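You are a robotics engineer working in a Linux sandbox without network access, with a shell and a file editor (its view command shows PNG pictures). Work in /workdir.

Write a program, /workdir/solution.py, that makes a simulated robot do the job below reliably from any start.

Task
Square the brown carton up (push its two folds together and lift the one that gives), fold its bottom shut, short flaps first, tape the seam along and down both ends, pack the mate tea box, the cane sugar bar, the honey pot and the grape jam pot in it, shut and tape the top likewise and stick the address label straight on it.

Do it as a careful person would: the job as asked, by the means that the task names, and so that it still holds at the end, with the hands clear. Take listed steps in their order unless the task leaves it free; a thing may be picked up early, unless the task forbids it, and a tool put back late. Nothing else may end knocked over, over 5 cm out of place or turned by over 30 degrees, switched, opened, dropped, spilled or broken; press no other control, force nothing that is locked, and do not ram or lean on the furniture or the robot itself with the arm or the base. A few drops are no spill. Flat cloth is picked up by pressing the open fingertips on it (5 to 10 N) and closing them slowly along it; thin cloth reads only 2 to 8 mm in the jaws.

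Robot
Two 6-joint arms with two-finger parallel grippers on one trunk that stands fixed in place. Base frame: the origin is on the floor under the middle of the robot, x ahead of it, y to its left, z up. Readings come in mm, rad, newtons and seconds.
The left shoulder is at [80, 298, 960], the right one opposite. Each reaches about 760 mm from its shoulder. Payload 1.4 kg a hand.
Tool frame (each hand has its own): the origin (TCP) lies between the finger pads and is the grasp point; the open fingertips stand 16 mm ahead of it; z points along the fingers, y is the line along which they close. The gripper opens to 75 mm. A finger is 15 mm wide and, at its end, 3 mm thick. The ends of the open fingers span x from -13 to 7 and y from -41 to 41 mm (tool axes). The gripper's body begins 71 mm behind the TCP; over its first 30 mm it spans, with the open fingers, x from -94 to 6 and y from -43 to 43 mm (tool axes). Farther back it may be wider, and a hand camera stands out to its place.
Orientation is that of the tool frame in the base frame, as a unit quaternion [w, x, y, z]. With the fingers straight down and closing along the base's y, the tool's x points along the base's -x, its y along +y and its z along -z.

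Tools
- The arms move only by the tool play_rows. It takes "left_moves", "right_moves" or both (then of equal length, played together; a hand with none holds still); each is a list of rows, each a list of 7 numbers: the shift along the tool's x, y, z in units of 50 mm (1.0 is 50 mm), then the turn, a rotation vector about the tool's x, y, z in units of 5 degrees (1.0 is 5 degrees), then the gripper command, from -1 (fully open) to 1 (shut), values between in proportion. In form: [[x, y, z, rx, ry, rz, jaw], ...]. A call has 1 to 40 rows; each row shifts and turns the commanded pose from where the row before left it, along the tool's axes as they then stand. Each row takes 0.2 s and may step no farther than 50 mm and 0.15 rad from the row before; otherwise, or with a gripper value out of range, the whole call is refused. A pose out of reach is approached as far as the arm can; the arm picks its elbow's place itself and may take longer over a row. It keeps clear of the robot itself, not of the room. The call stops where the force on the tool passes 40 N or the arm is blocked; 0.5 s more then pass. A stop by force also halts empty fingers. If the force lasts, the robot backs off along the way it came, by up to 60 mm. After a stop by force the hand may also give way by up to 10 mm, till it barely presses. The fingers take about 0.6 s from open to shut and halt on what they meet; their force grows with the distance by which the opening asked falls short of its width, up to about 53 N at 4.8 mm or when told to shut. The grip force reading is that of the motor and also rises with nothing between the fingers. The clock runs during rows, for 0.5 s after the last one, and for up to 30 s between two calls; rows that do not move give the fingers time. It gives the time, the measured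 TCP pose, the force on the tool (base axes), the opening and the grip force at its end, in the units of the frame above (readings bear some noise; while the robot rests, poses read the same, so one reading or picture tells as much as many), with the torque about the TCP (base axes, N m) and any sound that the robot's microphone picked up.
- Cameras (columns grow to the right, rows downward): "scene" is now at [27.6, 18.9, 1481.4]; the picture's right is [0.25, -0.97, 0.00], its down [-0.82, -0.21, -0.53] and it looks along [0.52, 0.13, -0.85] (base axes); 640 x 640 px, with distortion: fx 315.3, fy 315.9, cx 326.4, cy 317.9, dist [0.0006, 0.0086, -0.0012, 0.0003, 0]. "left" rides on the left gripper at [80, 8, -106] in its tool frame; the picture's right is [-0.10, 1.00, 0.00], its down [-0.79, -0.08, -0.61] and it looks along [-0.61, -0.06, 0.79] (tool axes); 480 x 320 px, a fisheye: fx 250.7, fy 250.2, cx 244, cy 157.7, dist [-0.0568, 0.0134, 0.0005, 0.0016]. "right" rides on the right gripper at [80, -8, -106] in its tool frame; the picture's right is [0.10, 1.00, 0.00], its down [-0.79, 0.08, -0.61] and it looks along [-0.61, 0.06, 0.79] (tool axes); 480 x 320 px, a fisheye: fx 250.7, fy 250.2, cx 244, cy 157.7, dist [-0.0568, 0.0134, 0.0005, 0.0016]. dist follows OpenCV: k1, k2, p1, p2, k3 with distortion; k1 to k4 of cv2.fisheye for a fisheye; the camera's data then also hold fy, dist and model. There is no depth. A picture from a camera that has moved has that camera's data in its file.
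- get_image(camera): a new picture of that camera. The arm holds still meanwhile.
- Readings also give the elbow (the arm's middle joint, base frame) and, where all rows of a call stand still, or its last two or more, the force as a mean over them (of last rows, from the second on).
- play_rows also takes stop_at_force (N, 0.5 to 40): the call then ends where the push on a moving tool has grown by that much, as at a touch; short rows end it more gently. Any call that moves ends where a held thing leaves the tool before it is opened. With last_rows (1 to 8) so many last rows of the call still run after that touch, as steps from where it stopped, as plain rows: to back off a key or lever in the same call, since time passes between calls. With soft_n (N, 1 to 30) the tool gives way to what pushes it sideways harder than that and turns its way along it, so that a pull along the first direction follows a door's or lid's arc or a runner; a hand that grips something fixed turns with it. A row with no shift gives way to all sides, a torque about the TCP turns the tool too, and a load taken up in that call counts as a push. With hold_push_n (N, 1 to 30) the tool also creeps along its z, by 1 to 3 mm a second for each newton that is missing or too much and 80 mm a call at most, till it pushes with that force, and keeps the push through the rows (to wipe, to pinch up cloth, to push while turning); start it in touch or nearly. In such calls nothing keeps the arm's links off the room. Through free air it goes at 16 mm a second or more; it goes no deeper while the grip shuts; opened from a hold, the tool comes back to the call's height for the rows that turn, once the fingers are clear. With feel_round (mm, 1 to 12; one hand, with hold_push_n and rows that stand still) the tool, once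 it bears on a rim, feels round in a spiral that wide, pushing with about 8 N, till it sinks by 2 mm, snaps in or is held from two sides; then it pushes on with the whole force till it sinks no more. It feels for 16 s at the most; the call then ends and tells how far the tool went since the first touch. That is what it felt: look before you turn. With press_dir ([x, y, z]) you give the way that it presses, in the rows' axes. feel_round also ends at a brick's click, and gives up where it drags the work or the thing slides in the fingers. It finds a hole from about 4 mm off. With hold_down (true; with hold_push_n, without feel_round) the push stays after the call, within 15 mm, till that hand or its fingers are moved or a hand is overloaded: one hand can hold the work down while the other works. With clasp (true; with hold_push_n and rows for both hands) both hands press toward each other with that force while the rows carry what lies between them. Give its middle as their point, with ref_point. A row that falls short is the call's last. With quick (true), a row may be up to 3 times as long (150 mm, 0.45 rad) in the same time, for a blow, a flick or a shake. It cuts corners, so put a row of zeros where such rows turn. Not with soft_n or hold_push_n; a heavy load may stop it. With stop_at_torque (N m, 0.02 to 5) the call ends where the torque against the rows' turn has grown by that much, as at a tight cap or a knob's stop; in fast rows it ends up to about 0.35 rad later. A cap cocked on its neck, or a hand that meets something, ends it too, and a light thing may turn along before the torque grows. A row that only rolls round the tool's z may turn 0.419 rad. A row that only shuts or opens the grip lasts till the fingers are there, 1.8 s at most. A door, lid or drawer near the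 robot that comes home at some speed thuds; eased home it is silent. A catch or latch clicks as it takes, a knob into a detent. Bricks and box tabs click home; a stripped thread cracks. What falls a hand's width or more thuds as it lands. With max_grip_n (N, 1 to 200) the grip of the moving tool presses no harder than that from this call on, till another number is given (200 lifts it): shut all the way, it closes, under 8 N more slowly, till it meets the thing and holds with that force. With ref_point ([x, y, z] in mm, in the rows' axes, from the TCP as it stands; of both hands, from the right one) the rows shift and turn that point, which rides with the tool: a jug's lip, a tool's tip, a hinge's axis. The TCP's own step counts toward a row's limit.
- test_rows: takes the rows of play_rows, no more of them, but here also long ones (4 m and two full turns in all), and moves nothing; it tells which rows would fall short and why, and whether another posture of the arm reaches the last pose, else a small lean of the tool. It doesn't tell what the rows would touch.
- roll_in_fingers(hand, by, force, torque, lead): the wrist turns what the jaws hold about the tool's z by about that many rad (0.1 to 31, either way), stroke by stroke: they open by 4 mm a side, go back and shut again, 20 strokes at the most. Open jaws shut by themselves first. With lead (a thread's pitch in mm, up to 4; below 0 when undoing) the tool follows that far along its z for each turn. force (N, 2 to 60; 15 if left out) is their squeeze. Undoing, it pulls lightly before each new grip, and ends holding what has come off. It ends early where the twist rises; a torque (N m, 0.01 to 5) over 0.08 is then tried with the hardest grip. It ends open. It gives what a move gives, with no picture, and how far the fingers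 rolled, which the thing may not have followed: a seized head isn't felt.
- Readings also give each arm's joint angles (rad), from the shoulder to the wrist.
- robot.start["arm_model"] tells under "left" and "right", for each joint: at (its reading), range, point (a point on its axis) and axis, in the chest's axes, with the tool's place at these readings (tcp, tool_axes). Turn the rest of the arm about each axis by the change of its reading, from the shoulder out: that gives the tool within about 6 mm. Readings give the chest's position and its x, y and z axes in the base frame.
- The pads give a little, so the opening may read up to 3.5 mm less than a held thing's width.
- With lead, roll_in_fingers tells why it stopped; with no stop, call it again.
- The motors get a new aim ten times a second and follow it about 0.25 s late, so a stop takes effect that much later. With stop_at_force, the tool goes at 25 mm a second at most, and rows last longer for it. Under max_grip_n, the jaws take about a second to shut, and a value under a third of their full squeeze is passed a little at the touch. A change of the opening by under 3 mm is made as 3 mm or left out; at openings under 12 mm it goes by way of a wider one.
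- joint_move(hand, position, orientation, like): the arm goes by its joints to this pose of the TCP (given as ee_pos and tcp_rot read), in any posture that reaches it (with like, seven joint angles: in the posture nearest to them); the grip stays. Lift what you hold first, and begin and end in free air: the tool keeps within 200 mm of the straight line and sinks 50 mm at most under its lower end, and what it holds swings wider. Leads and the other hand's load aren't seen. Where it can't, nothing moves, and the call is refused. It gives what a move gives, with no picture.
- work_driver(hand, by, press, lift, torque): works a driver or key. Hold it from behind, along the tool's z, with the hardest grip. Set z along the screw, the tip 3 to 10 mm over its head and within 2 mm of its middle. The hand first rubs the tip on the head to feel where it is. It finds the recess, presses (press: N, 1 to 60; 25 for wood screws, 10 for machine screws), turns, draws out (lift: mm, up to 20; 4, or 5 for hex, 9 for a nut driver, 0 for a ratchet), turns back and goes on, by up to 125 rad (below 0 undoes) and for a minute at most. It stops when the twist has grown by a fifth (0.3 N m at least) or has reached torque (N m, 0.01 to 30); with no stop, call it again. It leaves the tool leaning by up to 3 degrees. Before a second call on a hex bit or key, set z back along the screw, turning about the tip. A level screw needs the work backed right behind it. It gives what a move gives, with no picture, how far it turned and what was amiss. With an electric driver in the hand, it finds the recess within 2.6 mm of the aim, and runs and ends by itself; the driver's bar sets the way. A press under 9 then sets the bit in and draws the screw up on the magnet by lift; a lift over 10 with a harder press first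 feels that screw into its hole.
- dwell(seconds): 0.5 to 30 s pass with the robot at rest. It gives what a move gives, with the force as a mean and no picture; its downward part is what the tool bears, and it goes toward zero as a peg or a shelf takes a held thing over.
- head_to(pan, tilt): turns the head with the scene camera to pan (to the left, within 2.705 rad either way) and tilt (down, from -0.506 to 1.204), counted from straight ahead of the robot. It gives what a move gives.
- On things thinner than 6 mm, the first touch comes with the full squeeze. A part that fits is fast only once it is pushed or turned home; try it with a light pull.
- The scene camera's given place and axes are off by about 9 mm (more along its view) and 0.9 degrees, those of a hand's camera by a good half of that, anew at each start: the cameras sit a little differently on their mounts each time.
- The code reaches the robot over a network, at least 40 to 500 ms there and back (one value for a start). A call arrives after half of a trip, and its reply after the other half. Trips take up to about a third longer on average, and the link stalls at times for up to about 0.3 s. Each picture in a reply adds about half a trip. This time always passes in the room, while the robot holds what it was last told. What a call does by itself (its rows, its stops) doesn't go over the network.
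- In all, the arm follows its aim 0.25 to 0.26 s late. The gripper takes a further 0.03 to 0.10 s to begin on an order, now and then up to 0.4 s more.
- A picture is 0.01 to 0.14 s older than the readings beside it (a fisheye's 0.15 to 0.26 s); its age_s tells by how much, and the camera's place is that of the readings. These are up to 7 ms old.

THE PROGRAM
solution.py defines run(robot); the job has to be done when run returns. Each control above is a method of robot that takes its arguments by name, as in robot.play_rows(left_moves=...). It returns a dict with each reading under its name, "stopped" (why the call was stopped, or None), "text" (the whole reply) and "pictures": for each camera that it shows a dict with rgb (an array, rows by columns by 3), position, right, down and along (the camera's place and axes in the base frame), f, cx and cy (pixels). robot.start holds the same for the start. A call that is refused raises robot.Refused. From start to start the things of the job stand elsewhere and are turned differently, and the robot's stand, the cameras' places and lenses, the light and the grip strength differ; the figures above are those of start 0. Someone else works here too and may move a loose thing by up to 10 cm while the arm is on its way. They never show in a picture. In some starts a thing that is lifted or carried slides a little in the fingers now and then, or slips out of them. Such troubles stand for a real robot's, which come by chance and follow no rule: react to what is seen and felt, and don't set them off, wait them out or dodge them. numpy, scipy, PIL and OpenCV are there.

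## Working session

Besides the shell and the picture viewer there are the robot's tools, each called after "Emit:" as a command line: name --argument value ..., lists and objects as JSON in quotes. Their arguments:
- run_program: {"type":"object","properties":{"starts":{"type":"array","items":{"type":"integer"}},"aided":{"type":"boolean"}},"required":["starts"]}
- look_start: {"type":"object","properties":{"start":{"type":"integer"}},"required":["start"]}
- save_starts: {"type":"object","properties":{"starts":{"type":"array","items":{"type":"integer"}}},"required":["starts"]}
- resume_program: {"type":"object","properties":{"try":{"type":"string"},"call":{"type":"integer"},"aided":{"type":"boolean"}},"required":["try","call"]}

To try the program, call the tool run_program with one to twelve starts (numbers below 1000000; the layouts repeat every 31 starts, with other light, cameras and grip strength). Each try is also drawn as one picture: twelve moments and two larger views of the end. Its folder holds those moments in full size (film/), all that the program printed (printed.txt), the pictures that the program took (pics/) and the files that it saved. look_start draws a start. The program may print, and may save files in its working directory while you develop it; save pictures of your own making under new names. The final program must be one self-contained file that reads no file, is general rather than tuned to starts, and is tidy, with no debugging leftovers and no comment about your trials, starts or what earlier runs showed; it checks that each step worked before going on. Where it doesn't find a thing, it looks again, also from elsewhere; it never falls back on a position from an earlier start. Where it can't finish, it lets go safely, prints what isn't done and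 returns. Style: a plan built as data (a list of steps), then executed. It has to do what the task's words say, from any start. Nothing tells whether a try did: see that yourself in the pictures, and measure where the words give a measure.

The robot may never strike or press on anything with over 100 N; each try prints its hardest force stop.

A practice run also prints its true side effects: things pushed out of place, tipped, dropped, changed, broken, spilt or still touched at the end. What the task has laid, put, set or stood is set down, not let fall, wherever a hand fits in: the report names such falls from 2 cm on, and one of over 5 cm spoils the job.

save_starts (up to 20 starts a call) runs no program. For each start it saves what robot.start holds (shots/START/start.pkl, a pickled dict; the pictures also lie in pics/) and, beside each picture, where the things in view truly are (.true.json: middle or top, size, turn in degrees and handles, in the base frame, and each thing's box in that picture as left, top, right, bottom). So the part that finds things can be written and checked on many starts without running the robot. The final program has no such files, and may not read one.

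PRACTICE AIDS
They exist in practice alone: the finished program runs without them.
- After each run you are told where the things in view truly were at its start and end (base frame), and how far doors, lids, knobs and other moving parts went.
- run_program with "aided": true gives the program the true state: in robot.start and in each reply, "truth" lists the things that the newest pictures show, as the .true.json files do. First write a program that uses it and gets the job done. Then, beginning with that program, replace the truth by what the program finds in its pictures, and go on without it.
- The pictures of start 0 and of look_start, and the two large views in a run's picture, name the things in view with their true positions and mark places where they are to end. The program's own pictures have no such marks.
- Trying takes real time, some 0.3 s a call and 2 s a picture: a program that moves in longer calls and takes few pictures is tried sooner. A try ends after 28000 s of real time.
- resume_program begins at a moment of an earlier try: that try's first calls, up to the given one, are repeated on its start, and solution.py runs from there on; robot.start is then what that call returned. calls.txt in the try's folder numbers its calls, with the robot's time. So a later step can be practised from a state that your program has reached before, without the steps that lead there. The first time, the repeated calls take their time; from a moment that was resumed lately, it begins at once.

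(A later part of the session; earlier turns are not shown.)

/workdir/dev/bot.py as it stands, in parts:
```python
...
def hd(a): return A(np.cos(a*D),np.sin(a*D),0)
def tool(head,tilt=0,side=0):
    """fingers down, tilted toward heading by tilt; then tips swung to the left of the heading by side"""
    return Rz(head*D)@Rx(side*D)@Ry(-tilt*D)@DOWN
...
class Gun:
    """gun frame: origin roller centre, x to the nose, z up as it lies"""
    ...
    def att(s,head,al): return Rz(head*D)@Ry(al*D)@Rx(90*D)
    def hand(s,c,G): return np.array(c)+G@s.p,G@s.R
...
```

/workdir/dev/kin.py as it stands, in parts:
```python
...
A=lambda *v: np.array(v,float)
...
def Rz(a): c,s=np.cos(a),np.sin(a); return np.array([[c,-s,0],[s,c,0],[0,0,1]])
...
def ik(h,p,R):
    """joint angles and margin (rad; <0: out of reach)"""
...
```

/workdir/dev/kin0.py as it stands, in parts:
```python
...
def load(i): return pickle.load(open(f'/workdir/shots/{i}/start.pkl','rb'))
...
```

```bash
cd /workdir; cat dev/bot.py; cat dev/mk.sh dev/res.py dev/show.py dev/last.sh dev/tr.py
```

```text
HANDS=('left','right')
class Bot:
    def __init__(s,robot):
        s.r=robot; s.last=robot.start; s.cmd={}; s.jaw={}; s.log=[]; s.T={}; s.n=0
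        s.note(robot.start)
        if 'RESUME' in globals():
            s.n=RESUME['n']; s.last=RESUME['last']; s.jaw=RESUME['jaw']; s.T=RESUME['T']
            s.cmd={h:(np.array(v[0]),np.array(v[1])) for h,v in RESUME['cmd'].items()}; return
        for h in HANDS:
            s.cmd[h]=s.pose(h); s.jaw[h]=-1 if s.last[h+'_gripper_width']>70 else 1
    def note(s,r):
        for t in r.get('truth',[]): s.T[t['name'].replace('brown carton ','')]=t
    def call(s,name,**kw):
        r=getattr(s.r,name)(**kw); s.note(r); s.n+=1
        if 'left_ee_pos' in r: s.last=r
        s.log.append(dict(n=s.n,jaw=dict(s.jaw),T=dict(s.T),name=name,kw=kw,cmd=dict(s.cmd),r={k:v for k,v in r.items() if k!='text'},last={k:v for k,v in s.last.items() if k not in('text','pictures','truth')}))
        return r
    def save(s): pickle.dump(dict(start=s.r.start,log=s.log),open('log.pkl','wb'))
    def pic(s,c): return s.call('get_image',camera=c)['pictures'][c]
    def pose(s,h): return np.array(s.last[h+'_ee_pos'],float),q2R(s.last[h+'_tcp_rot'])
    def force(s,h): return np.array(s.last[h+'_ft_force'])
    def dense(s,h,way,step):
        p0,R0=s.cmd[h]; out=[]
        for p,R in way:
            p=np.array(p,float); w=logR(R0.T@R)
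            n=int(max(1,np.ceil(np.linalg.norm(p-p0)/step),np.ceil(np.linalg.norm(w)/min(0.14,step*0.005))))
            out+=[(p0+(p-p0)*k/n,R0@rv(w*k/n)) for k in range(1,n+1)]; p0,R0=p,R
        return out
    def play(s,ways,jaws={},say='',**kw):
        """ways: hand -> dense list of poses"""
        n=max(len(w) for w in ways.values()); s.jaw.update(jaws); before=dict(s.cmd)
        for h,w in ways.items():
            ms=[ik(h,*x)[1] for x in w]
            if min(ms)<0:
                k=int(np.argmin(ms)); print('!!! unreachable',h,k,len(w),w[k][0],ik(h,*w[k])[0]/D,ms[k])
        for a in range(0,n,40):
            mv={}
            for h,w in ways.items():
                rows=[]
                for k in range(a,min(n,a+40)):
                    p,R=w[min(k,len(w)-1)]; p0,R0=s.cmd[h]
                    rows.append([float(x) for x in (*(R0.T@(p-p0)/50),*(logR(R0.T@R)/(5*D)),s.jaw[h])]); s.cmd[h]=(p,R)
                mv[h+'_moves']=rows
            r=s.call('play_rows',**mv,**kw)
            if r['stopped']: break
        for h in ways: s.report(h,say)
        if r['stopped']:
            print('   STOP',r['stopped'][:170])
            for h,w in ways.items():
                pm=s.pose(h)[0]; best=None; pts=[before[h]]+w
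                for (p0,R0),(p1,R1) in zip(pts,pts[1:]):
                    t=np.clip((pm-p0)@(p1-p0)/((p1-p0)@(p1-p0)+1e-9),0,1); p=p0+t*(p1-p0); d=np.linalg.norm(p-pm)
                    if best is None or d<best[0]: best=d,p,R0@rv(logR(R0.T@R1)*t)
                s.cmd[h]=best[1:]
            s.log[-1]['cmd']=dict(s.cmd)
        return r
    def report(s,h,say=''):
        p,R=s.cmd[h]; pm,Rm=s.pose(h)
        print(f"#{s.n} {say} {h[0]}",pm.round(),'e',(pm-p).round(),'r',(logR(Rm@R.T)/D).round(),'F',s.force(h),'w',s.last[h+'_gripper_width'])
    def go(s,h,p,R=None,step=35,jaw=None,say='',**kw):
        R=s.cmd[h][1] if R is None else R
        return s.play({h:s.dense(h,[(p,R)],step)},{} if jaw is None else {h:jaw},say,**kw)
    def by(s,h,d,**kw): return s.go(h,s.cmd[h][0]+np.array(d),**kw)
    def grip(s,h,jaw,n=3,**kw): return s.play({h:[s.cmd[h]]*n},{h:jaw},'grip',**kw)
    def jgo(s,h,p,R,jaw=None):
        """straight line in joint space"""
        q0=ik(h,*s.cmd[h])[0]; q1,m=ik(h,p,R)
        if m<0: print('!!! unreachable',h,p,q1/D,m); return
        way=[fk(h,q0+(q1-q0)*t) for t in np.linspace(0,1,int(np.abs(q1-q0).max()/0.08)+2)[1:]]
        return s.play({h:s.dense(h,way,48)},{} if jaw is None else {h:jaw})
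    def look(s,h,target,dist,az,el,roll=0):
        """hand camera looks at target from dist, heading az, el degrees down"""
        v=Rz(az*D)@Ry(el*D)@A(1,0,0); pos=np.array(target)-v*dist
        R=Rz(az*D)@Ry((el-52.2)*D)@DOWN; R=rv(v*roll*D)@R; R=rv(Rz(az*D)@A(0,1,0)*-10*D)@R
        if s.jgo(h,pos-R@A(80,8*SIDE[h],-106),R): return s.pic(h)
    def angles(s):
        return {k:v['now'] for k,v in s.T.items() if 'now' in v}
def run(robot):
    b=Bot(robot)
    try: main(b)
    finally: b.save()
Z=A(0,0,1)
def hd(a): return A(np.cos(a*D),np.sin(a*D),0)
def tool(head,tilt=0,side=0):
    """fingers down, tilted toward heading by tilt; then tips swung to the left of the heading by side"""
    return Rz(head*D)@Rx(side*D)@Ry(-tilt*D)@DOWN
def tcp(tip,R): return np.array(tip)-R@A(-3,0,16)
def state(b,say=''):
    c=b.T.get('brown carton')
    print('     ',say,' '.join(''.join(w[0] for w in k.split()[:2])+':%d'%v for k,v in sorted(b.angles().items(),key=lambda kv:kv[0].split()[1]+kv[0])),c and (c['centre'],c['yaw'],c['tilt']))
KP=A(80,80,80,10,10,10); FR=A(.5,.8,.8,.1,.08,.08)
TIP=A(-3,0,16)
def loaded(h,p,R,F,at=TIP,T=(0,0,0)):
    q,m=ik(h,p,R)
    if m<0: print('!!! unreachable',h,p,q/D,m)
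    F=np.array(F,float)
    return fk(h,q+jac(h,q).T@np.r_[F/1000,np.cross(R@at,F)/1000+T]/KP)
def felt(b,h,at=TIP):
    q=joints(h,b.last); tau=KP*(ik(h,*b.cmd[h])[0]-q); J=jac(h,q); R=b.pose(h)[1]
    Jp=(J[:3]+np.cross(J[3:].T,R@at).T)/1000
    return np.linalg.lstsq(Jp.T/FR[:,None],tau/FR,rcond=None)[0]
def tipof(b,h): p,R=b.pose(h); return p+R@TIP
def rep(s,h,say=''):
    print(f"#{s.n} {say} {h[0]} tip",tipof(s,h).round(),'push',felt(s,h),'w',s.last[h+'_gripper_width'])
Bot.report=rep
def both(b,L=None,Rr=None,step=10,**kw):
    w={}
    for h,x in (('left',L),('right',Rr)):
        if x is not None: w[h]=b.dense(h,x if isinstance(x,list) else [x],step)
    return b.play(w,**kw)
CAM={h:(A(80,8*SIDE[h],-106),) for h in HANDS}
def aim(b,h,target,dist,az,el,roll=0,pic=True):
    """hand camera sees target a little above the picture's middle (between and ahead of the fingers)"""
    R=Rz(az*D)@Ry(el*D)@Rx(roll*D)@Ry(-65*D)@DOWN
    pos=np.array(target)-dist*(Rz(az*D)@Ry(el*D)@A(1,0,0))
    if b.jgo(h,pos-R@CAM[h][0],R) and pic: return b.pic(h)
class Gun:
    """gun frame: origin roller centre, x to the nose, z up as it lies"""
    def __init__(s,h,tip,R,w=4.6):
        s.h=h; s.R=R; s.p=tcp(tip,R); s.com=A(-128,45,-3); s.w=w
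    def att(s,head,al): return Rz(head*D)@Ry(al*D)@Rx(90*D)
    def hand(s,c,G): return np.array(c)+G@s.p,G@s.R
    def cmd(s,c,G,F=(0,0,0)):
        p,R=s.hand(c,G); F=np.array(F,float)
        return loaded(s.h,p,R,F+Z*s.w,A(0,0,0),(np.cross(c-p,F)+np.cross(c+G@s.com-p,Z*s.w))/1000)
    def now(s,b):
        p,R=b.pose(s.h); G=R@s.R.T; return p-G@s.p,G
    def push(s,b):
        h=s.h; q=joints(h,b.last); tau=KP*(ik(h,*b.cmd[h])[0]-q); J=jac(h,q); p,R=b.pose(h); c,G=s.now(b)
        Jat=lambda x:(J[:3]+np.cross(J[3:].T,x-p).T)/1000
        tau=tau-Jat(c+G@s.com).T@(Z*s.w)
        return np.linalg.lstsq(Jat(c).T/FR[:,None],tau/FR,rcond=None)[0]
    def rep(s,b,say=''):
        c,G=s.now(b); print(f'#{b.n} {say} roller',c.round(),'al %.0f head %.0f lean %.0f'%(-np.arcsin(G[2,0])/D,np.arctan2(G[0,2],-G[1,2])/D,np.arcsin(G[2,2])/D),'push',s.push(b),'w',b.last[s.h+'_gripper_width'])
    def go(s,b,way,step=10,say=''):
        r=Bot.report; Bot.report=lambda *a:None
        b.play({s.h:b.dense(s.h,[s.cmd(*w) for w in way],step)}); Bot.report=r; s.rep(b,say)
#!/bin/bash
# mk.sh files... : concatenates dev files and stdin into solution.py
cd /workdir; (cat dev/kin.py dev/bot.py "$@"; cat) > solution.py; python3 -m py_compile solution.py; date +%T
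#!/usr/bin/env python3
"""res.py try call -> python source restoring the commanded state"""
import sys,pickle,glob,numpy as np
t=glob.glob(f'/workdir/runs/{int(sys.argv[1]):03d}_*')[0]; L=pickle.load(open(t+'/log.pkl','rb'))
e=[x for x in L['log'] if x['n']==int(sys.argv[2])][0]
print('RESUME=',repr(dict(n=e['n'],cmd={h:(v[0].tolist(),v[1].tolist()) for h,v in e['cmd'].items()},jaw=e['jaw'],last=e['last'],T=e['T'])))
#!/usr/bin/env python3
"""show.py out cols scale file[:x0,y0,x1,y1] ...   montage"""
import sys,cv2,numpy as np,os
out,cols,sc=sys.argv[1],int(sys.argv[2]),float(sys.argv[3])
ims=[]
for a in sys.argv[4:]:
    f,_,c=a.partition(':'); im=cv2.imread(f)
    if im is None: print('missing',f); continue
    if c:
        x0,y0,x1,y1=map(int,c.split(',')); im=im[y0:y1,x0:x1]
    elif os.environ.get('CROP') and im.shape[0]==im.shape[1]:
        x0,y0,x1,y1=map(int,os.environ['CROP'].split(',')); im=im[y0:y1,x0:x1]
    if os.environ.get('ROT') and ('left' in f or 'right' in f): im=im[::-1,::-1]
    s=sc if sc<20 else sc/im.shape[1]
    im=cv2.resize(im,None,fx=s,fy=s,interpolation=cv2.INTER_CUBIC if s>1 else cv2.INTER_AREA)
    if os.environ.get('G'): im=(255*(im/255.)**float(os.environ['G'])).astype(np.uint8)
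    cv2.putText(im,os.path.basename(f)[:-4],(3,14),0,0.5,(0,255,255),1)
    ims.append(im)
H=max(i.shape[0] for i in ims); W=max(i.shape[1] for i in ims)
rows=(len(ims)+cols-1)//cols
M=np.zeros((H*rows,W*cols,3),np.uint8)
for k,i in enumerate(ims): M[k//cols*H:k//cols*H+i.shape[0],k%cols*W:k%cols*W+i.shape[1]]=i
cv2.imwrite('/workdir/v/'+out+'.png',M); print(M.shape)
#!/bin/bash
# last.sh [cols] [width] : montage of the pictures of the newest run
cd /workdir; P=$(ls -d runs/* | tail -1); echo $P; CROP=${CROP:-170,220,490,433} ROT=1 G=0.8 dev/show.py a ${1:-3} ${2:-500} $(ls $P/pics/*.png | grep -v /000_ | tail -n ${N:-12})
import json,pickle,numpy as np
def truth(i):
    T={}
    for c in ['scene','left','right']:
        for t in json.load(open(f'/workdir/shots/{i}/pics/000_{c}.true.json'))['things']:
            T.setdefault(t['name'],t)
    return T
if __name__=='__main__':
    names=set()
    for i in range(31):
        T=truth(i); names|=set(T)
    print(names)
    for n in sorted(names):
        print(n)
        k=0
        for i in range(31):
            T=truth(i)
            if n in T:
                t={a:b for a,b in T[n].items() if a not in('name','box')}
                if 'flap' in n or 'wall' in n:
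                    k+=1
                    if k>2: continue
                    print('  ',i,t)
                else:
                    print('  ',i,t.get('centre',t.get('top')),t['size'],t['yaw'],t.get('foot_top_z'),t.get('handles',''))
```

```bash
cd /workdir
cat solution.py | sed -n '/^def main/,$p'; ls runs/011_start5 runs/011_start5/pics runs/011_start5/film; cat runs/011_start5/printed.txt | tail -40; python3 - <<'EOF'
import pickle
L=pickle.load(open('/workdir/runs/011_start5/log.pkl','rb'))
for k,v in L['log'][-1]['T'].items(): print(k,v)
EOF
```

```text
def main(b):
    g=Gun('right',A(-201,25.5,-18),tool(2,30))
    v=hd(15); p0=A(585,-20,767)
    b.by('left',Z*60); R=tool(-50,30); b.jgo('left',tcp(A(500,120,780),R),R,jaw=1); b.go('left',tcp(A(500,120,748),R),R); b.go('left',*loaded('left',tcp(A(500,120,750),R),R,-Z*8),step=10)
    for al,f in ((45,12),(20,8),(70,10)):
        G=g.att(15,al)
        g.go(b,[(p0+Z*60,G),(p0+Z*5,G)],20)
        g.go(b,[(p0,G,-Z*f)],4); b.call('dwell',seconds=1)
        g.go(b,[(p0-v*70,G,-Z*f)],5)
        g.go(b,[(p0-v*70+Z*35,G)],5); b.pic('left'); b.pic('scene')
        p0=p0+hd(105)*0
runs/011_start5:
calls.txt
film
film.png
log.pkl
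pics
printed.txt
solution.py

runs/011_start5/film:
00_0s.png
01_5s.png
02_8s.png
03_14s.png
04_21s.png
05_28s.png
06_28s.png
07_33s.png
08_39s.png
09_40s.png
10_61s.png
11_61s.png

runs/011_start5/pics:
000_left.json
000_left.png
000_right.json
000_right.png
000_scene.json
000_scene.png
004_scene.json
004_scene.png
020_scene.json
020_scene.png
024_scene.json
024_scene.png
025_right.json
025_right.png
#2  r tip [ 490. -268.  783.] push [ 0.1  0.4 -1.2] w 0.0
#4  l tip [391. 121. 740.] push [ 0.7 -1.5 -0.7] w 0.0
#4  r tip [ 491. -268.  743.] push [ 0.1  0.4 -1. ] w 0.0
#5  l tip [392. 105. 740.] push [ 1.9 -4.8 -2.7] w 0.0
#5  r tip [ 484. -250.  742.] push [-0.5  1.9 -1. ] w 0.0
      (0, 4) bb:0 fb:0 lb:0 rb:0 bt:0 ft:0 lt:0 bw:178 lw:2 rw:2 ([423.0, 1.0, 742.0], -76.0, 0)
#6  l tip [393. 104. 740.] push [ 2.5 -7.6 -2.2] w 0.0
#6  r tip [ 484. -249.  742.] push [-1.8  5.4  0.4] w 0.0
      (2, 8) bb:0 fb:0 lb:0 rb:0 bt:0 ft:0 lt:0 bw:178 lw:2 rw:2 ([420.0, 0.0, 742.0], -75.0, 0)
#7  l tip [393. 103. 740.] push [ 2.9 -9.3 -2.2] w 0.0
#7  r tip [ 482. -249.  744.] push [-2.3  7.3  1.3] w 0.0
      (5, 10) bb:0 fb:0 lb:0 rb:0 bt:0 ft:0 lt:0 bw:178 lw:2 rw:2 ([418.0, -1.0, 742.0], -75.0, 0)
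#8  l tip [393. 102. 741.] push [  3.1 -10.5  -1.8] w 0.0
#8  r tip [ 482. -249.  749.] push [-2.5  9.4  0.6] w 0.0
      (8, 12) bb:0 fb:0 lb:0 rb:0 bt:0 ft:0 lt:0 bw:178 lw:2 rw:2 ([417.0, -1.0, 744.0], -75.0, 1)
#9  l tip [393. 103. 740.] push [ 2.7 -8.7 -1.9] w 0.0
#9  r tip [ 481. -250.  761.] push [-2.1  8.   0.9] w 0.0
      (15, 10) bb:0 fb:0 lb:0 rb:0 bt:0 ft:0 lt:0 bw:178 lw:2 rw:2 ([416.0, -2.0, 747.0], -75.0, 3)
#10  l tip [394. 104. 740.] push [ 1.8 -5.6 -2.5] w 0.0
#10  r tip [ 480. -246.  797.] push [-1.4  6.2  0.3] w 0.0
      (30, 6) bb:0 fb:0 lb:0 rb:0 bt:0 ft:0 lt:0 bw:178 lw:2 rw:2 ([415.0, 0.0, 758.0], -75.0, 9)
#11  l tip [395. 107. 740.] push [ 1.8 -5.4 -3.6] w 0.0
#11  r tip [ 483. -236.  831.] push [-1.7  6.3 -0.3] w 0.0
      (45, 4) bb:0 fb:0 lb:0 rb:0 bt:0 ft:0 lt:0 bw:178 lw:2 rw:2 ([416.0, 5.0, 769.0], -74.0, 14)
#12  l tip [395. 109. 740.] push [ 2.  -6.2 -4.6] w 0.0
#12  r tip [ 488. -223.  861.] push [-2.2  8.6 -2. ] w 0.0
      (60, 3) bb:0 fb:0 lb:0 rb:0 bt:0 ft:0 lt:0 bw:178 lw:2 rw:2 ([418.0, 10.0, 778.0], -73.0, 19)
#13  l tip [395. 110. 739.] push [ 2.4 -6.9 -5.3] w 0.0
#13  r tip [ 497. -207.  888.] push [-3.3 11.9 -4.1] w 0.0
      (75, 3) bb:0 fb:0 lb:0 rb:0 bt:0 ft:0 lt:0 bw:178 lw:2 rw:2 ([420.0, 15.0, 786.0], -71.0, 24)
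#14  l tip [395. 112. 740.] push [ 3.  -8.  -5.4] w 0.0
#14  r tip [ 454. -117.  877.] push [-1.6  3.  -0.6] w 0.0
      (90, 3) bb:0 fb:0 lb:0 rb:0 bt:0 ft:0 lt:0 bw:94 lw:85 rw:85 ([428.0, 8.0, 743.0], -77.0, 0)
#15  l tip [395. 112. 740.] push [ 3.  -7.9 -5.4] w 0.0
#15  r tip [436. -78. 868.] push [ 0.2  1.7 -1.5] w 0.0
      (105, 3) bb:0 fb:0 lb:0 rb:0 bt:0 ft:0 lt:0 bw:75 lw:104 rw:104 ([424.0, 7.0, 743.0], -79.0, 1)
#17  r tip [ 447. -131.  863.] push [-0.5  0.1  1. ] w 0.0
       bb:0 fb:0 lb:0 rb:0 bt:0 ft:0 lt:0 rt:0 bw:98 lw:82 rw:82 ([424.0, 6.0, 743.0], -79.0, 1)
       bb:0 fb:0 lb:0 rb:0 bt:0 ft:0 lt:0 rt:0 bw:97 lw:82 rw:82 ([424.0, 6.0, 743.0], -79.0, 1)
       bb:0 fb:0 lb:0 rb:0 bt:0 ft:0 lt:0 rt:0 bw:97 lw:82 rw:82 ([424.0, 5.0, 743.0], -79.0, 1)
brown carton {'name': 'brown carton', 'centre': [424.0, 5.0, 743.0], 'size': [220.0, 101.0, 4.0], 'yaw': -79.0, 'tilt': 1, 'foot_top_z': [740.0, 745.0]}
mate tea box {'name': 'mate tea box', 'centre': [645.0, 262.0, 761.0], 'size': [95.0, 52.0, 42.0], 'yaw': -159.0, 'tilt': 0, 'foot_top_z': [740.0, 782.0]}
inside {'name': 'brown carton inside', 'top': [382.0, -3.0, 820.0], 'size': [208.0, 138.0], 'yaw': -79.0}
cane sugar bar {'name': 'cane sugar bar', 'centre': [397.0, 318.0, 758.0], 'size': [80.0, 48.0, 36.0], 'yaw': 39.0, 'tilt': 0, 'foot_top_z': [740.0, 776.0]}
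honey pot {'name': 'honey pot', 'centre': [362.0, -393.0, 763.0], 'size': [52.0, 52.0, 46.0], 'yaw': 47.0, 'tilt': 0, 'foot_top_z': [740.0, 786.0]}
grape jam pot {'name': 'grape jam pot', 'centre': [581.0, -316.0, 763.0], 'size': [52.0, 52.0, 46.0], 'yaw': 133.0, 'tilt': 0, 'foot_top_z': [740.0, 786.0]}
address label {'name': 'address label', 'centre': [689.0, 104.0, 815.0], 'size': [76.0, 114.0, 0.0], 'yaw': -81.0, 'tilt': 0, 'foot_top_z': [814.0, 816.0]}
red tape gun {'name': 'red tape gun', 'centre': [504.0, -516.0, 769.0], 'size': [307.0, 125.0, 58.0], 'yaw': 2.0, 'tilt': 0, 'foot_top_z': [740.0, 798.0], 'handles': [[411.0, -537.0, 769.0]]}
right bottom flap {'name': 'brown carton right bottom flap', 'centre': [365.0, -131.0, 819.0], 'handles': [[335.0, -133.0, 796.0]], 'moves': 'turns', 'axis': [-0.04, 0.13, -0.99], 'pivot': [402.0, -124.0, 819.0], 'now': -0.0, 'shut_open': [90.0, 0.0]}
back bottom flap {'name': 'brown carton back bottom flap', 'centre': [343.0, -32.0, 896.0], 'handles': [[320.0, -72.0, 896.0]], 'moves': 'turns', 'axis': [0.19, -0.98, 0.0], 'pivot': [380.0, -24.0, 896.0], 'now': 0.0, 'shut_open': [90.0, 0.0]}
right wall {'name': 'brown carton right wall', 'centre': [448.0, -115.0, 819.0], 'moves': 'turns', 'axis': [-0.98, -0.19, 0.01], 'pivot': [445.0, -103.0, 744.0], 'now': 82.1, 'shut_open': [90.0, 0.0]}
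left wall {'name': 'brown carton left wall', 'centre': [406.0, 105.0, 819.0], 'moves': 'turns', 'axis': [-0.98, -0.19, 0.01], 'pivot': [409.0, 93.0, 893.0], 'now': 82.1, 'shut_open': [90.0, 0.0]}
left bottom flap {'name': 'brown carton left bottom flap', 'centre': [323.0, 89.0, 820.0], 'handles': [[294.0, 80.0, 844.0]], 'moves': 'turns', 'axis': [0.04, -0.13, 0.99], 'pivot': [360.0, 96.0, 820.0], 'now': 0.0, 'shut_open': [90.0, 0.0]}
left top flap {'name': 'brown carton left top flap', 'centre': [490.0, 121.0, 818.0], 'handles': [[519.0, 127.0, 818.0]], 'moves': 'turns', 'axis': [-0.04, 0.13, -0.99], 'pivot': [452.0, 114.0, 819.0], 'now': 0.0, 'shut_open': [90.0, 0.0]}
front bottom flap {'name': 'brown carton front bottom flap', 'centre': [337.0, -12.0, 744.0], 'handles': [[301.0, 18.0, 744.0]], 'moves': 'turns', 'axis': [-0.19, 0.98, 0.0], 'pivot': [375.0, -5.0, 743.0], 'now': 0.2, 'shut_open': [90.0, 0.0]}
front top flap {'name': 'brown carton front top flap', 'centre': [512.0, 23.0, 743.0], 'handles': [[541.0, 29.0, 743.0]], 'moves': 'turns', 'axis': [0.19, -0.98, -0.01], 'pivot': [474.0, 16.0, 743.0], 'now': 0.4, 'shut_open': [90.0, 0.0]}
back wall {'name': 'brown carton back wall', 'centre': [430.0, -15.0, 895.0], 'moves': 'turns', 'axis': [-0.98, -0.19, 0.01], 'pivot': [451.0, -123.0, 893.0], 'now': 97.9, 'shut_open': [90.0, 0.0]}
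back top flap {'name': 'brown carton back top flap', 'centre': [516.0, 17.0, 896.0], 'handles': [[545.0, 24.0, 896.0]], 'moves': 'turns', 'axis': [-0.23, 0.97, 0.01], 'pivot': [479.0, 8.0, 896.0], 'now': -0.0, 'shut_open': [90.0, 0.0]}
right top flap {'name': 'brown carton right top flap', 'centre': [532.0, -99.0, 818.0], 'handles': [[561.0, -93.0, 817.0]], 'moves': 'turns', 'axis': [0.04, -0.13, 0.99], 'pivot': [494.0, -106.0, 818.0], 'now': -0.0, 'shut_open': [90.0, 0.0]}
```

View /workdir/start0/pics/000_scene.png

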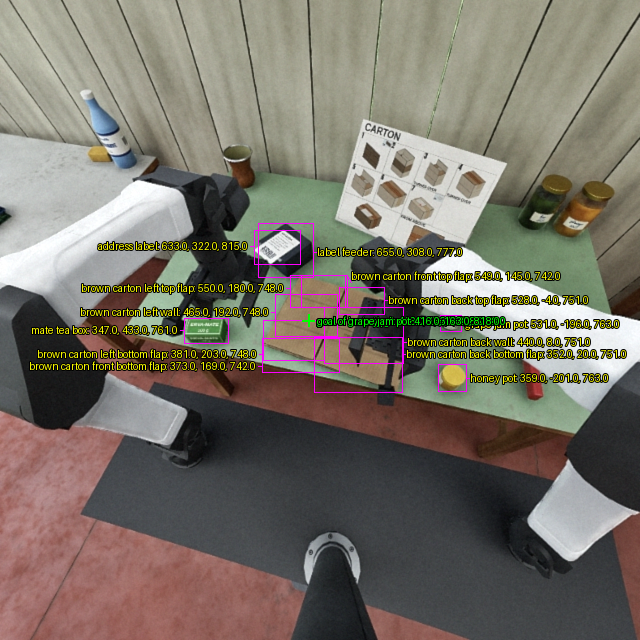

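View /workdir/runs/011_start5/film.png

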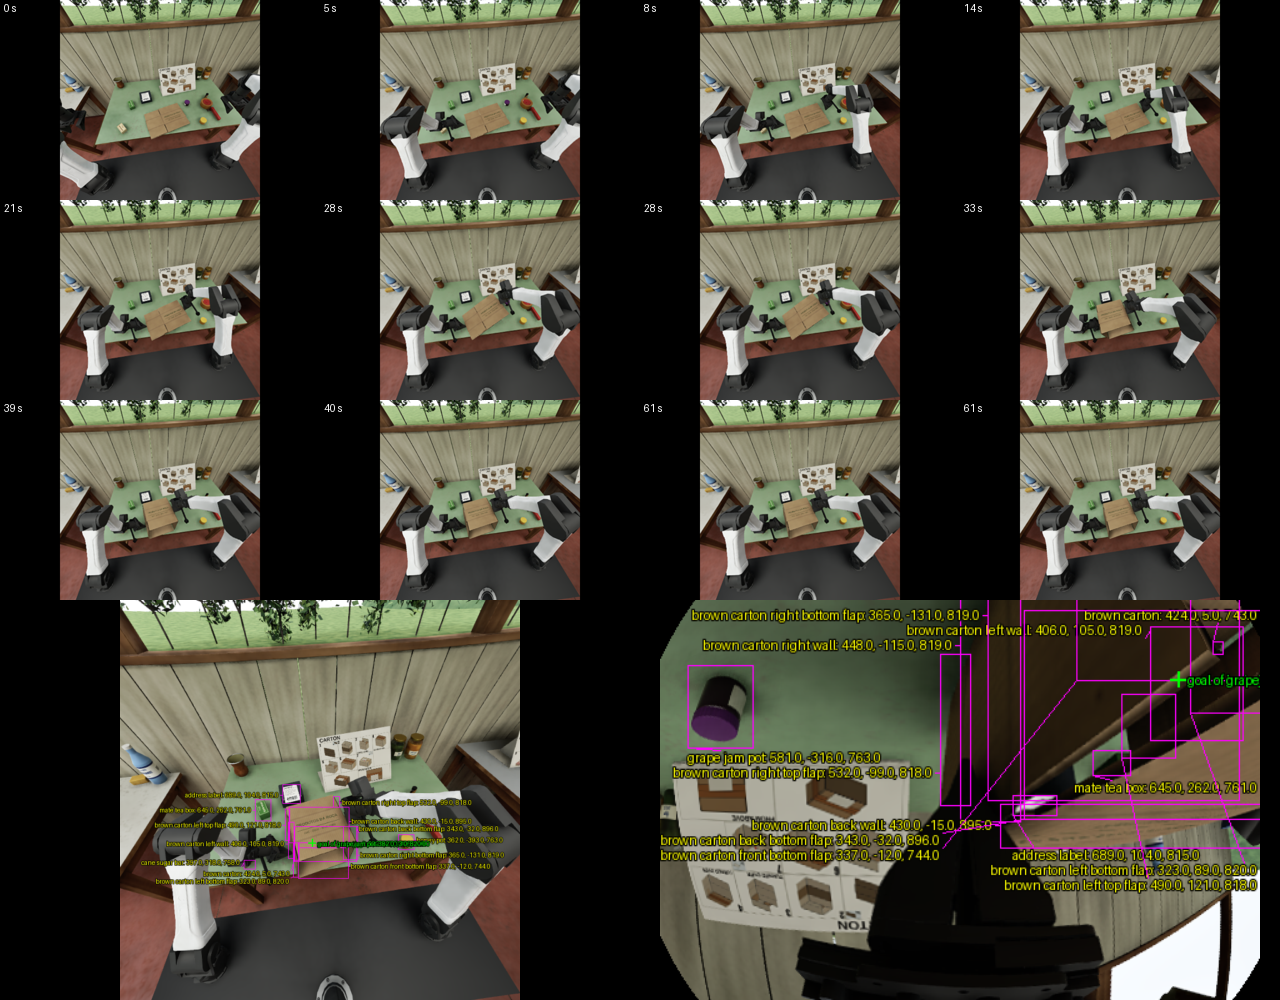

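```bash
cd /workdir; sed -n '/^def main/,$p' runs/011_start5/solution.py; sed -n '/^def main/,$p' runs/012_start17/solution.py;  sed -n '/^def main/,$p' runs/013_start17/solution.py; ls v runs/01[2-5]*/pics runs/00[345]*/pics | head -150 | tr '\n' ' '
```

```text
def main(b):
    yaw=-76; u=hd(yaw); c=A(423,-1,740); Ap=c-110*u; B=c+110*u; C=B+150*u
    RL=tool(yaw+90,10,-55); RR=tool(yaw+90,10,10)
    b.jgo('left',tcp(Ap-15*u+Z*40,RL),RL,jaw=1)
    b.jgo('right',tcp(C+15*u+Z*40,RR),RR,jaw=1)
    b.pic('scene')
    both(b,(tcp(Ap-15*u-Z*2,RL),RL),(tcp(C+15*u+Z*0,RR),RR))
    pl=tcp(Ap-Z*1,RL)
    def at(th,f):
        e=B+150*(u*np.cos(th*D)+Z*np.sin(th*D))+Z*3; d=unit(Ap-e)
        R=tool(yaw+90,10+th/4,10)
        both(b,loaded('left',pl,RL,-d*f*A(1,1,0)-Z*2),loaded('right',tcp(e+u*8-Z*min(3+th,15),R),R,d*f),step=5); state(b,(th,f))
    for th,f in ((0,4),(2,8),(5,10),(8,12),(15,10),(30,6),(45,4),(60,3),(75,3),(90,3),(105,3)):
        at(th,f)
    b.pic('scene')
    b.by('right',u*60,step=10); state(b)
    b.call('dwell',seconds=3); state(b)
    b.pic('scene');b.pic('right')
    b.call('dwell',seconds=20); state(b)
def main(b):
    h='right'; R=tool(2,30); g=A(492,-336,747)
    b.jgo(h,tcp(g+Z*90,R),R,jaw=-0.4)
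    b.pic(h)
    b.go(h,tcp(g,R),R,step=15)
    b.pic(h)
    b.grip(h,1,5); print(b.last['right_grasp_force'])
    b.by(h,Z*40,step=10); b.call('dwell',seconds=1); print(b.last['right_mean force'],b.last['right_torque']); b.pic(h); print(b.T['red tape gun'])
    b.by(h,Z*140,step=20)
    b.jgo(h,(300,-120,950),Rx(90*D)@R)
    b.call('dwell',seconds=1); print(b.last['right_mean force'],b.last['right_torque'])
    b.pic('scene'); b.pic(h); print(b.T['red tape gun'])
    t=A(490,-120,930)
    aim(b,'left',t,260,-75,10)
    aim(b,'left',t,170,-75,10)
    aim(b,'left',t,200,-60,45)
    b.jgo('left',(300,300,1000),tool(0,30))
    b.jgo(h,(300,-120,950),Rz(40*D)@R)
    b.pic('scene')
def main(b):
    b.jgo('right',(290,-80,900),tool(75,30))
    b.pic('scene'); g=b.T['red tape gun']; print(g)
    t=np.array(g['centre'])+Rz(g['yaw']*D)@A(135,-40,0); print(t)
    for dist,az,el in ((185,-100,70),(175,-10,60),(170,-50,35),(170,-100,25),(170,-130,40)):
        b.by('left',(0,30,40))
        aim(b,'left',t,dist,az,el)
runs/003_start17/pics: 000_left.json 000_left.png 000_right.json 000_right.png 000_scene.json 000_scene.png  runs/004_start17/pics: 000_left.json 000_left.png 000_right.json 000_right.png 000_scene.json 000_scene.png 007_right.json 007_right.png 009_right.json 009_right.png 011_right.json 011_right.png 012_scene.json 012_scene.png 014_right.json 014_right.png 018_right.json 018_right.png 019_scene.json 019_scene.png 021_left.json 021_left.png 023_left.json 023_left.png  runs/005_start17/pics: 000_left.json 000_left.png 000_right.json 000_right.png 000_scene.json 000_scene.png 002_right.json 002_right.png 005_right.json 005_right.png 009_left.json 009_left.png 011_left.json 011_left.png 013_left.json 013_left.png  runs/012_start17/pics: 000_left.json 000_left.png 000_right.json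 000_right.png 000_scene.json 000_scene.png 002_right.json 002_right.png 005_right.json 005_right.png 009_right.json 009_right.png 013_scene.json 013_scene.png 014_right.json 014_right.png 016_left.json 016_left.png 019_left.json 019_left.png 023_scene.json 023_scene.png  runs/013_start17/pics: 025_scene.json 025_scene.png 029_left.json 029_left.png 033_left.json 033_left.png 036_left.json 036_left.png 040_left.json 040_left.png 043_left.json 043_left.png  runs/014_start17/pics: 018_scene.json 018_scene.png 020_left.json 020_left.png 025_scene.json 025_scene.png 026_left.json 026_left.png 028_left.json 028_left.png 031_left.json 031_left.png 032_scene.json 032_scene.png  runs/015_start17/pics: 046_left.json 046_left.png 047_scene.json 047_scene.png 055_left.json 055_left.png 056_scene.json 056_scene.png 064_left.json 064_left.png 065_scene.json 065_scene.png  v: a.png m0.png m1.png m2.png sheet.png 
```

```bash
cd /workdir; ROT=1 G=0.8 dev/show.py a 3 520 runs/013_start17/pics/0{29,33,36,40,43}_left.png runs/014_start17/pics/020_left.png runs/012_start17/pics/016_left.png runs/012_start17/pics/002_right.png runs/015_start17/pics/046_left.png
```

```text
(1041, 1560, 3)
```

View /workdir/v/a.png

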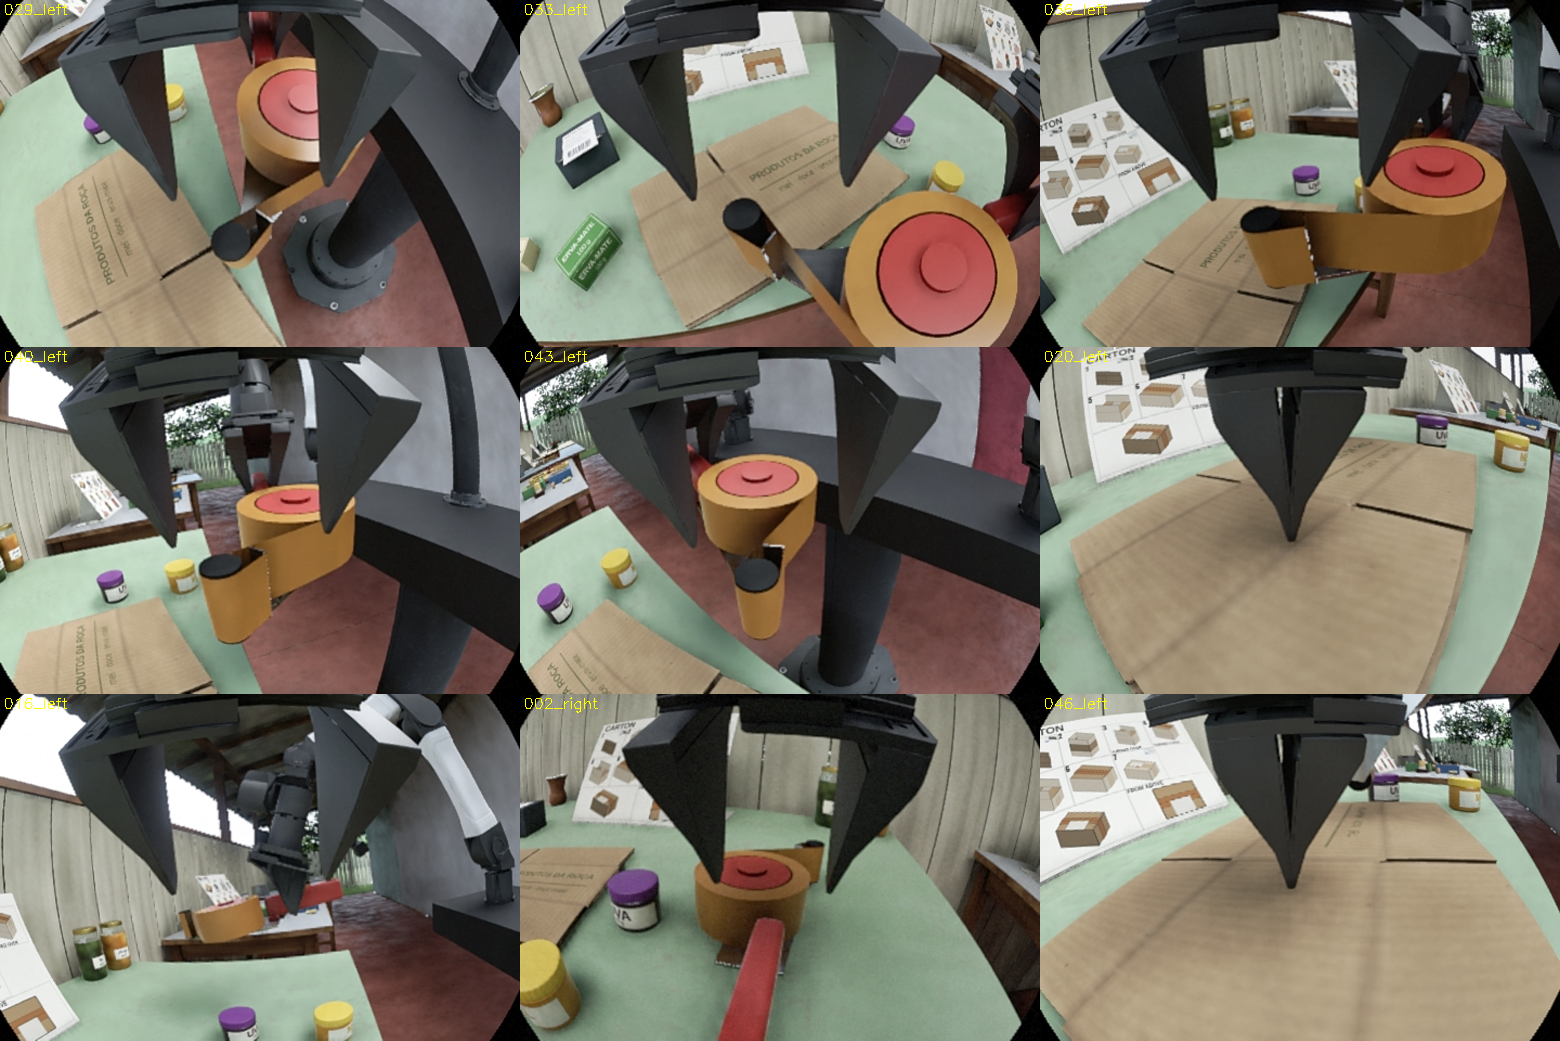

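View /workdir/v/sheet.png

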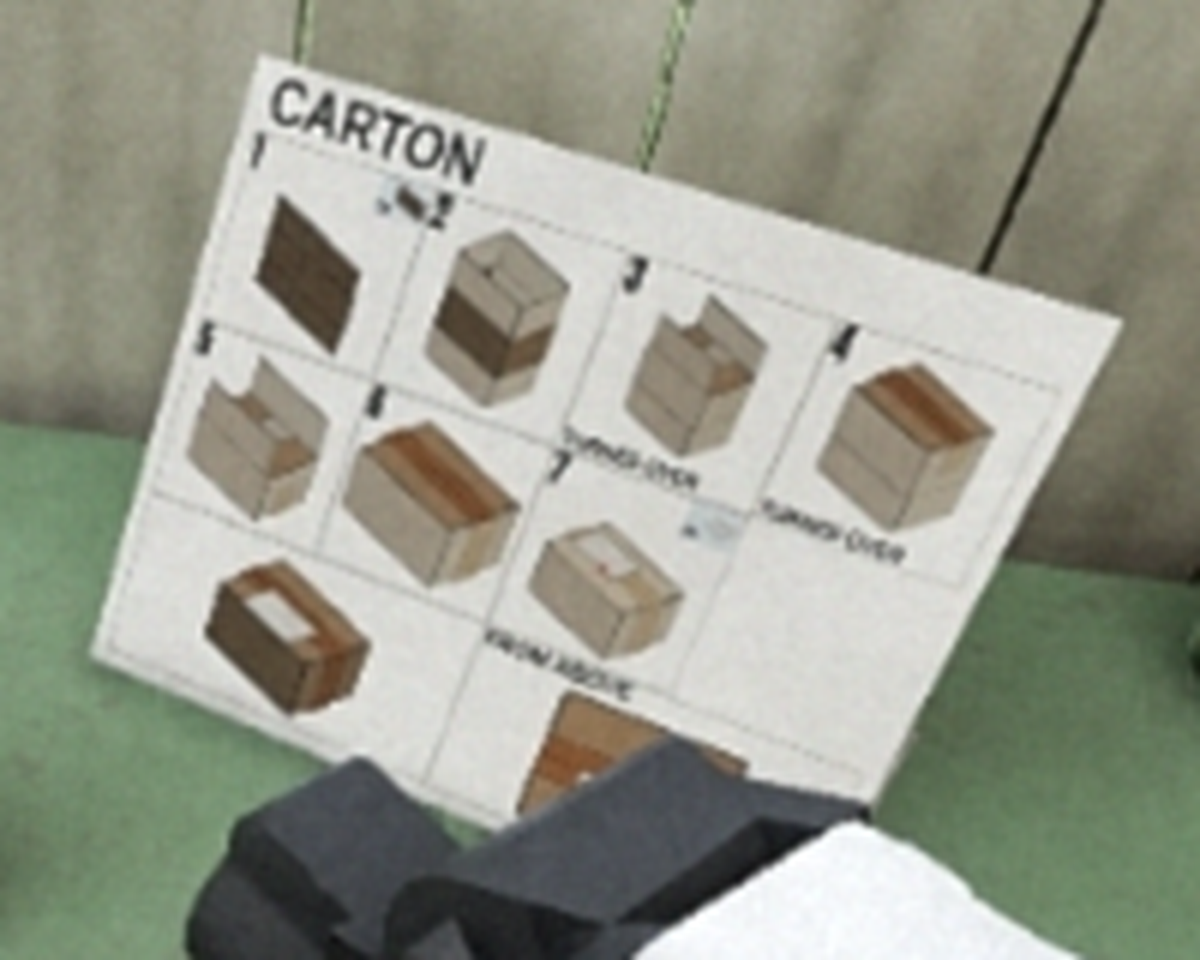

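```bash
cd /workdir; cat > dev/s1.py <<'EOF'
exec(open('/workdir/dev/kin.py').read()); exec(open('/workdir/dev/bot.py').read())
import itertools
def path(c,psi,H,a1,a2):
    v=hd(psi); c=A(c[0],c[1],H)
    return [(c+v*122-Z*45,a1),(c+v*122+Z*10,a1),(c+v*60+Z*12,(a1+a2)/2),(c-v*110+Z*12,a2),(c-v*122-Z*45,a2),(c-v*122-Z*45,70)]
for rev in (0,1):
 for a1 in (80,90,100):
  res=[]
  for t in (-20,0,10,20,30,45):
    g=Gun('right',A(-201,25.5,-18),tool(2,t)@Rz(np.pi*rev))
    for cx in (420,470,520,570):
      for cy in range(-200,151,50):
        for psi in range(-120,61,15):
            m=9
            for H in (916,841):
                for p,al in path((cx,cy),psi,H,a1,35):
                    m=min(m,ik('right',*g.hand(p,g.att(psi,al)))[1])
                    if m<-.1: break
            res.append((round(m/D,1),t,cx,cy,psi))
  res.sort(reverse=True); print(rev,a1,res[:8], sum(r[0]>3 for r in res))
EOF
python3 dev/s1.py | sed 's/np.float64//g'
```

```text
0 80 [((-5.8), 20, 420, 100, -105), ((-5.8), 10, 420, 50, 15), ((-6.1), 45, 420, -150, -120), ((-6.1), 10, 420, -100, 0), ((-6.3), 45, 420, 0, -105), ((-6.3), 30, 470, 0, 0), ((-6.4), 10, 570, 150, -120), ((-6.6), 20, 520, 0, -120)] 0
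0 90 [((-5.9), 45, 520, 50, -120), ((-6.1), 10, 470, 0, -120), ((-6.1), 10, 420, -100, 0), ((-6.3), 20, 470, -50, -120), ((-6.5), 45, 420, 100, -120), ((-6.6), 20, 420, 100, -105), ((-6.7), 30, 420, 50, -105), ((-6.8), 20, 420, -200, -30)] 0
0 100 [((-5.9), 45, 470, 100, -105), ((-6.5), 45, 520, 150, -105), ((-6.5), 20, 420, 100, -105), ((-6.8), 45, 520, -50, -120), ((-6.9), 20, 420, 150, -120), ((-6.9), 20, 420, -100, -120), ((-7.0), 20, 570, 50, -120), ((-7.0), 20, 520, 0, -120)] 0
1 80 [((43.7), 10, 570, -50, -60), ((42.6), 10, 470, 50, -45), ((40.6), 10, 570, -200, -75), ((40.2), 10, 520, 50, -45), ((39.8), 10, 420, 150, -30), ((39.5), 20, 420, 50, -30), ((39.2), 20, 420, 0, -30), ((39.0), 10, 520, -50, -60)] 363
1 90 [((42.6), 10, 470, 50, -45), ((40.9), 10, 570, -50, -60), ((40.6), 10, 570, -200, -75), ((39.0), 10, 520, -50, -60), ((38.9), 10, 570, -100, -60), ((37.4), 10, 570, -150, -75), ((37.4), 0, 520, 100, -45), ((36.8), 20, 470, -100, -45)] 301
1 100 [((42.6), 10, 470, 50, -45), ((40.6), 10, 570, -200, -75), ((39.0), 10, 520, -50, -60), ((37.4), 10, 570, -150, -75), ((36.8), 10, 420, 50, -45), ((36.8), 0, 570, 0, -60), ((36.7), 10, 520, -100, -60), ((35.5), 0, 470, 100, -45)] 253
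```

```bash
cd /workdir; cat > dev/s1.py <<'EOF'
exec(open('/workdir/dev/kin.py').read()); exec(open('/workdir/dev/bot.py').read())
from scipy.optimize import differential_evolution as de
def path(c,psi,H,a1,a2):
    v=hd(psi); c=A(c[0],c[1],H)
    return [(c+v*122-Z*45,a1),(c+v*122+Z*10,a1),(c+v*60+Z*12,(a1+a2)/2),(c-v*110+Z*12,a2),(c-v*122-Z*45,a2),(c-v*122-Z*45,70)]
for h in ('right','left'):
 for H in (916,841):
  for a1 in (70,80,90):
    def f(x):
        t,cx,cy,psi,hx=x
        g=Gun(h,A(hx,25.5,-18),tool(2,t))
        return -min(ik(h,*g.hand(p,g.att(psi,al)))[1] for p,al in path((cx,cy),psi,H,a1,35))
    r=de(f,[(-20,50),(400,620),(-250,250),(-180,180),(-230,-190)],seed=1,maxiter=25,popsize=10,polish=False)
    t,cx,cy,psi,hx=r.x; g=Gun(h,A(hx,25.5,-18),tool(2,t))
    print(h,H,a1,round(-r.fun/D,1),r.x,[ (ik(h,*g.hand(p,g.att(psi,al)))[0]/D).round().astype(int).tolist() for p,al in path((cx,cy),psi,H,a1,35)[1:5:3]])
EOF
python3 dev/s1.py | sed 's/np.float64//g'
```

```text
right 916 70 14.8 [  30.6  413.1 -117.5    5.7 -210.4] [[4, 31, 57, 73, 60, 87], [-12, -73, 160, 65, 72, 58]]
right 916 80 6.7 [  16.   408.4 -168.5   -3.8 -192. ] [[-6, 42, 52, 81, 74, 83], [-16, -54, 165, 61, 81, 40]]
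right 916 90 -3.0 [  18.7  455.3 -229.8  -22.  -195.1] [[-17, 55, 26, 82, 70, 106], [17, -89, 178, 13, 35, 114]]
right 841 70 14.4 [  27.4  444.2 -162.6    5.9 -193. ] [[-2, 44, 58, 72, 65, 72], [-30, 1, 161, 58, 71, -11]]
right 841 80 7.4 [  12.8  421.9 -198.7   -6.6 -206.2] [[-10, 46, 59, 77, 77, 75], [-27, 10, 168, 57, 78, -22]]
right 841 90 -9.2 [  35.3  409.4  -54.9   -0.1 -214.7] [[10, 62, 14, 88, 53, 108], [86, -68, 184, -6, -26, 127]]
left 916 70 15.4 [  35.7  417.   143.3  -44.5 -194.7] [[-47, 29, 60, 72, 55, 87], [-68, -72, 160, 70, 70, 51]]
left 916 80 9.2 [  21.4  407.3  194.   -42.8 -196.4] [[-44, 36, 56, 79, 69, 87], [-57, -75, 165, 70, 78, 52]]
left 916 90 -3.1 [  16.9  417.2  121.5  -57.5 -197. ] [[-53, 57, 23, 84, 72, 104], [-27, -89, 178, 14, 44, 113]]
left 841 70 13.9 [  28.5  461.1  184.1  -29.7 -196.3] [[-38, 46, 53, 73, 64, 74], [-64, -4, 161, 54, 72, -3]]
left 841 80 6.4 [  15.6  402.8  120.5  -48.7 -216.4] [[-52, 49, 50, 82, 75, 76], [-72, 2, 168, 60, 77, -19]]
left 841 90 -8.5 [  38.   430.4  117.9  -58.5 -202.2] [[-50, 62, 14, 92, 51, 103], [24, -94, 184, 22, -24, 126]]
```

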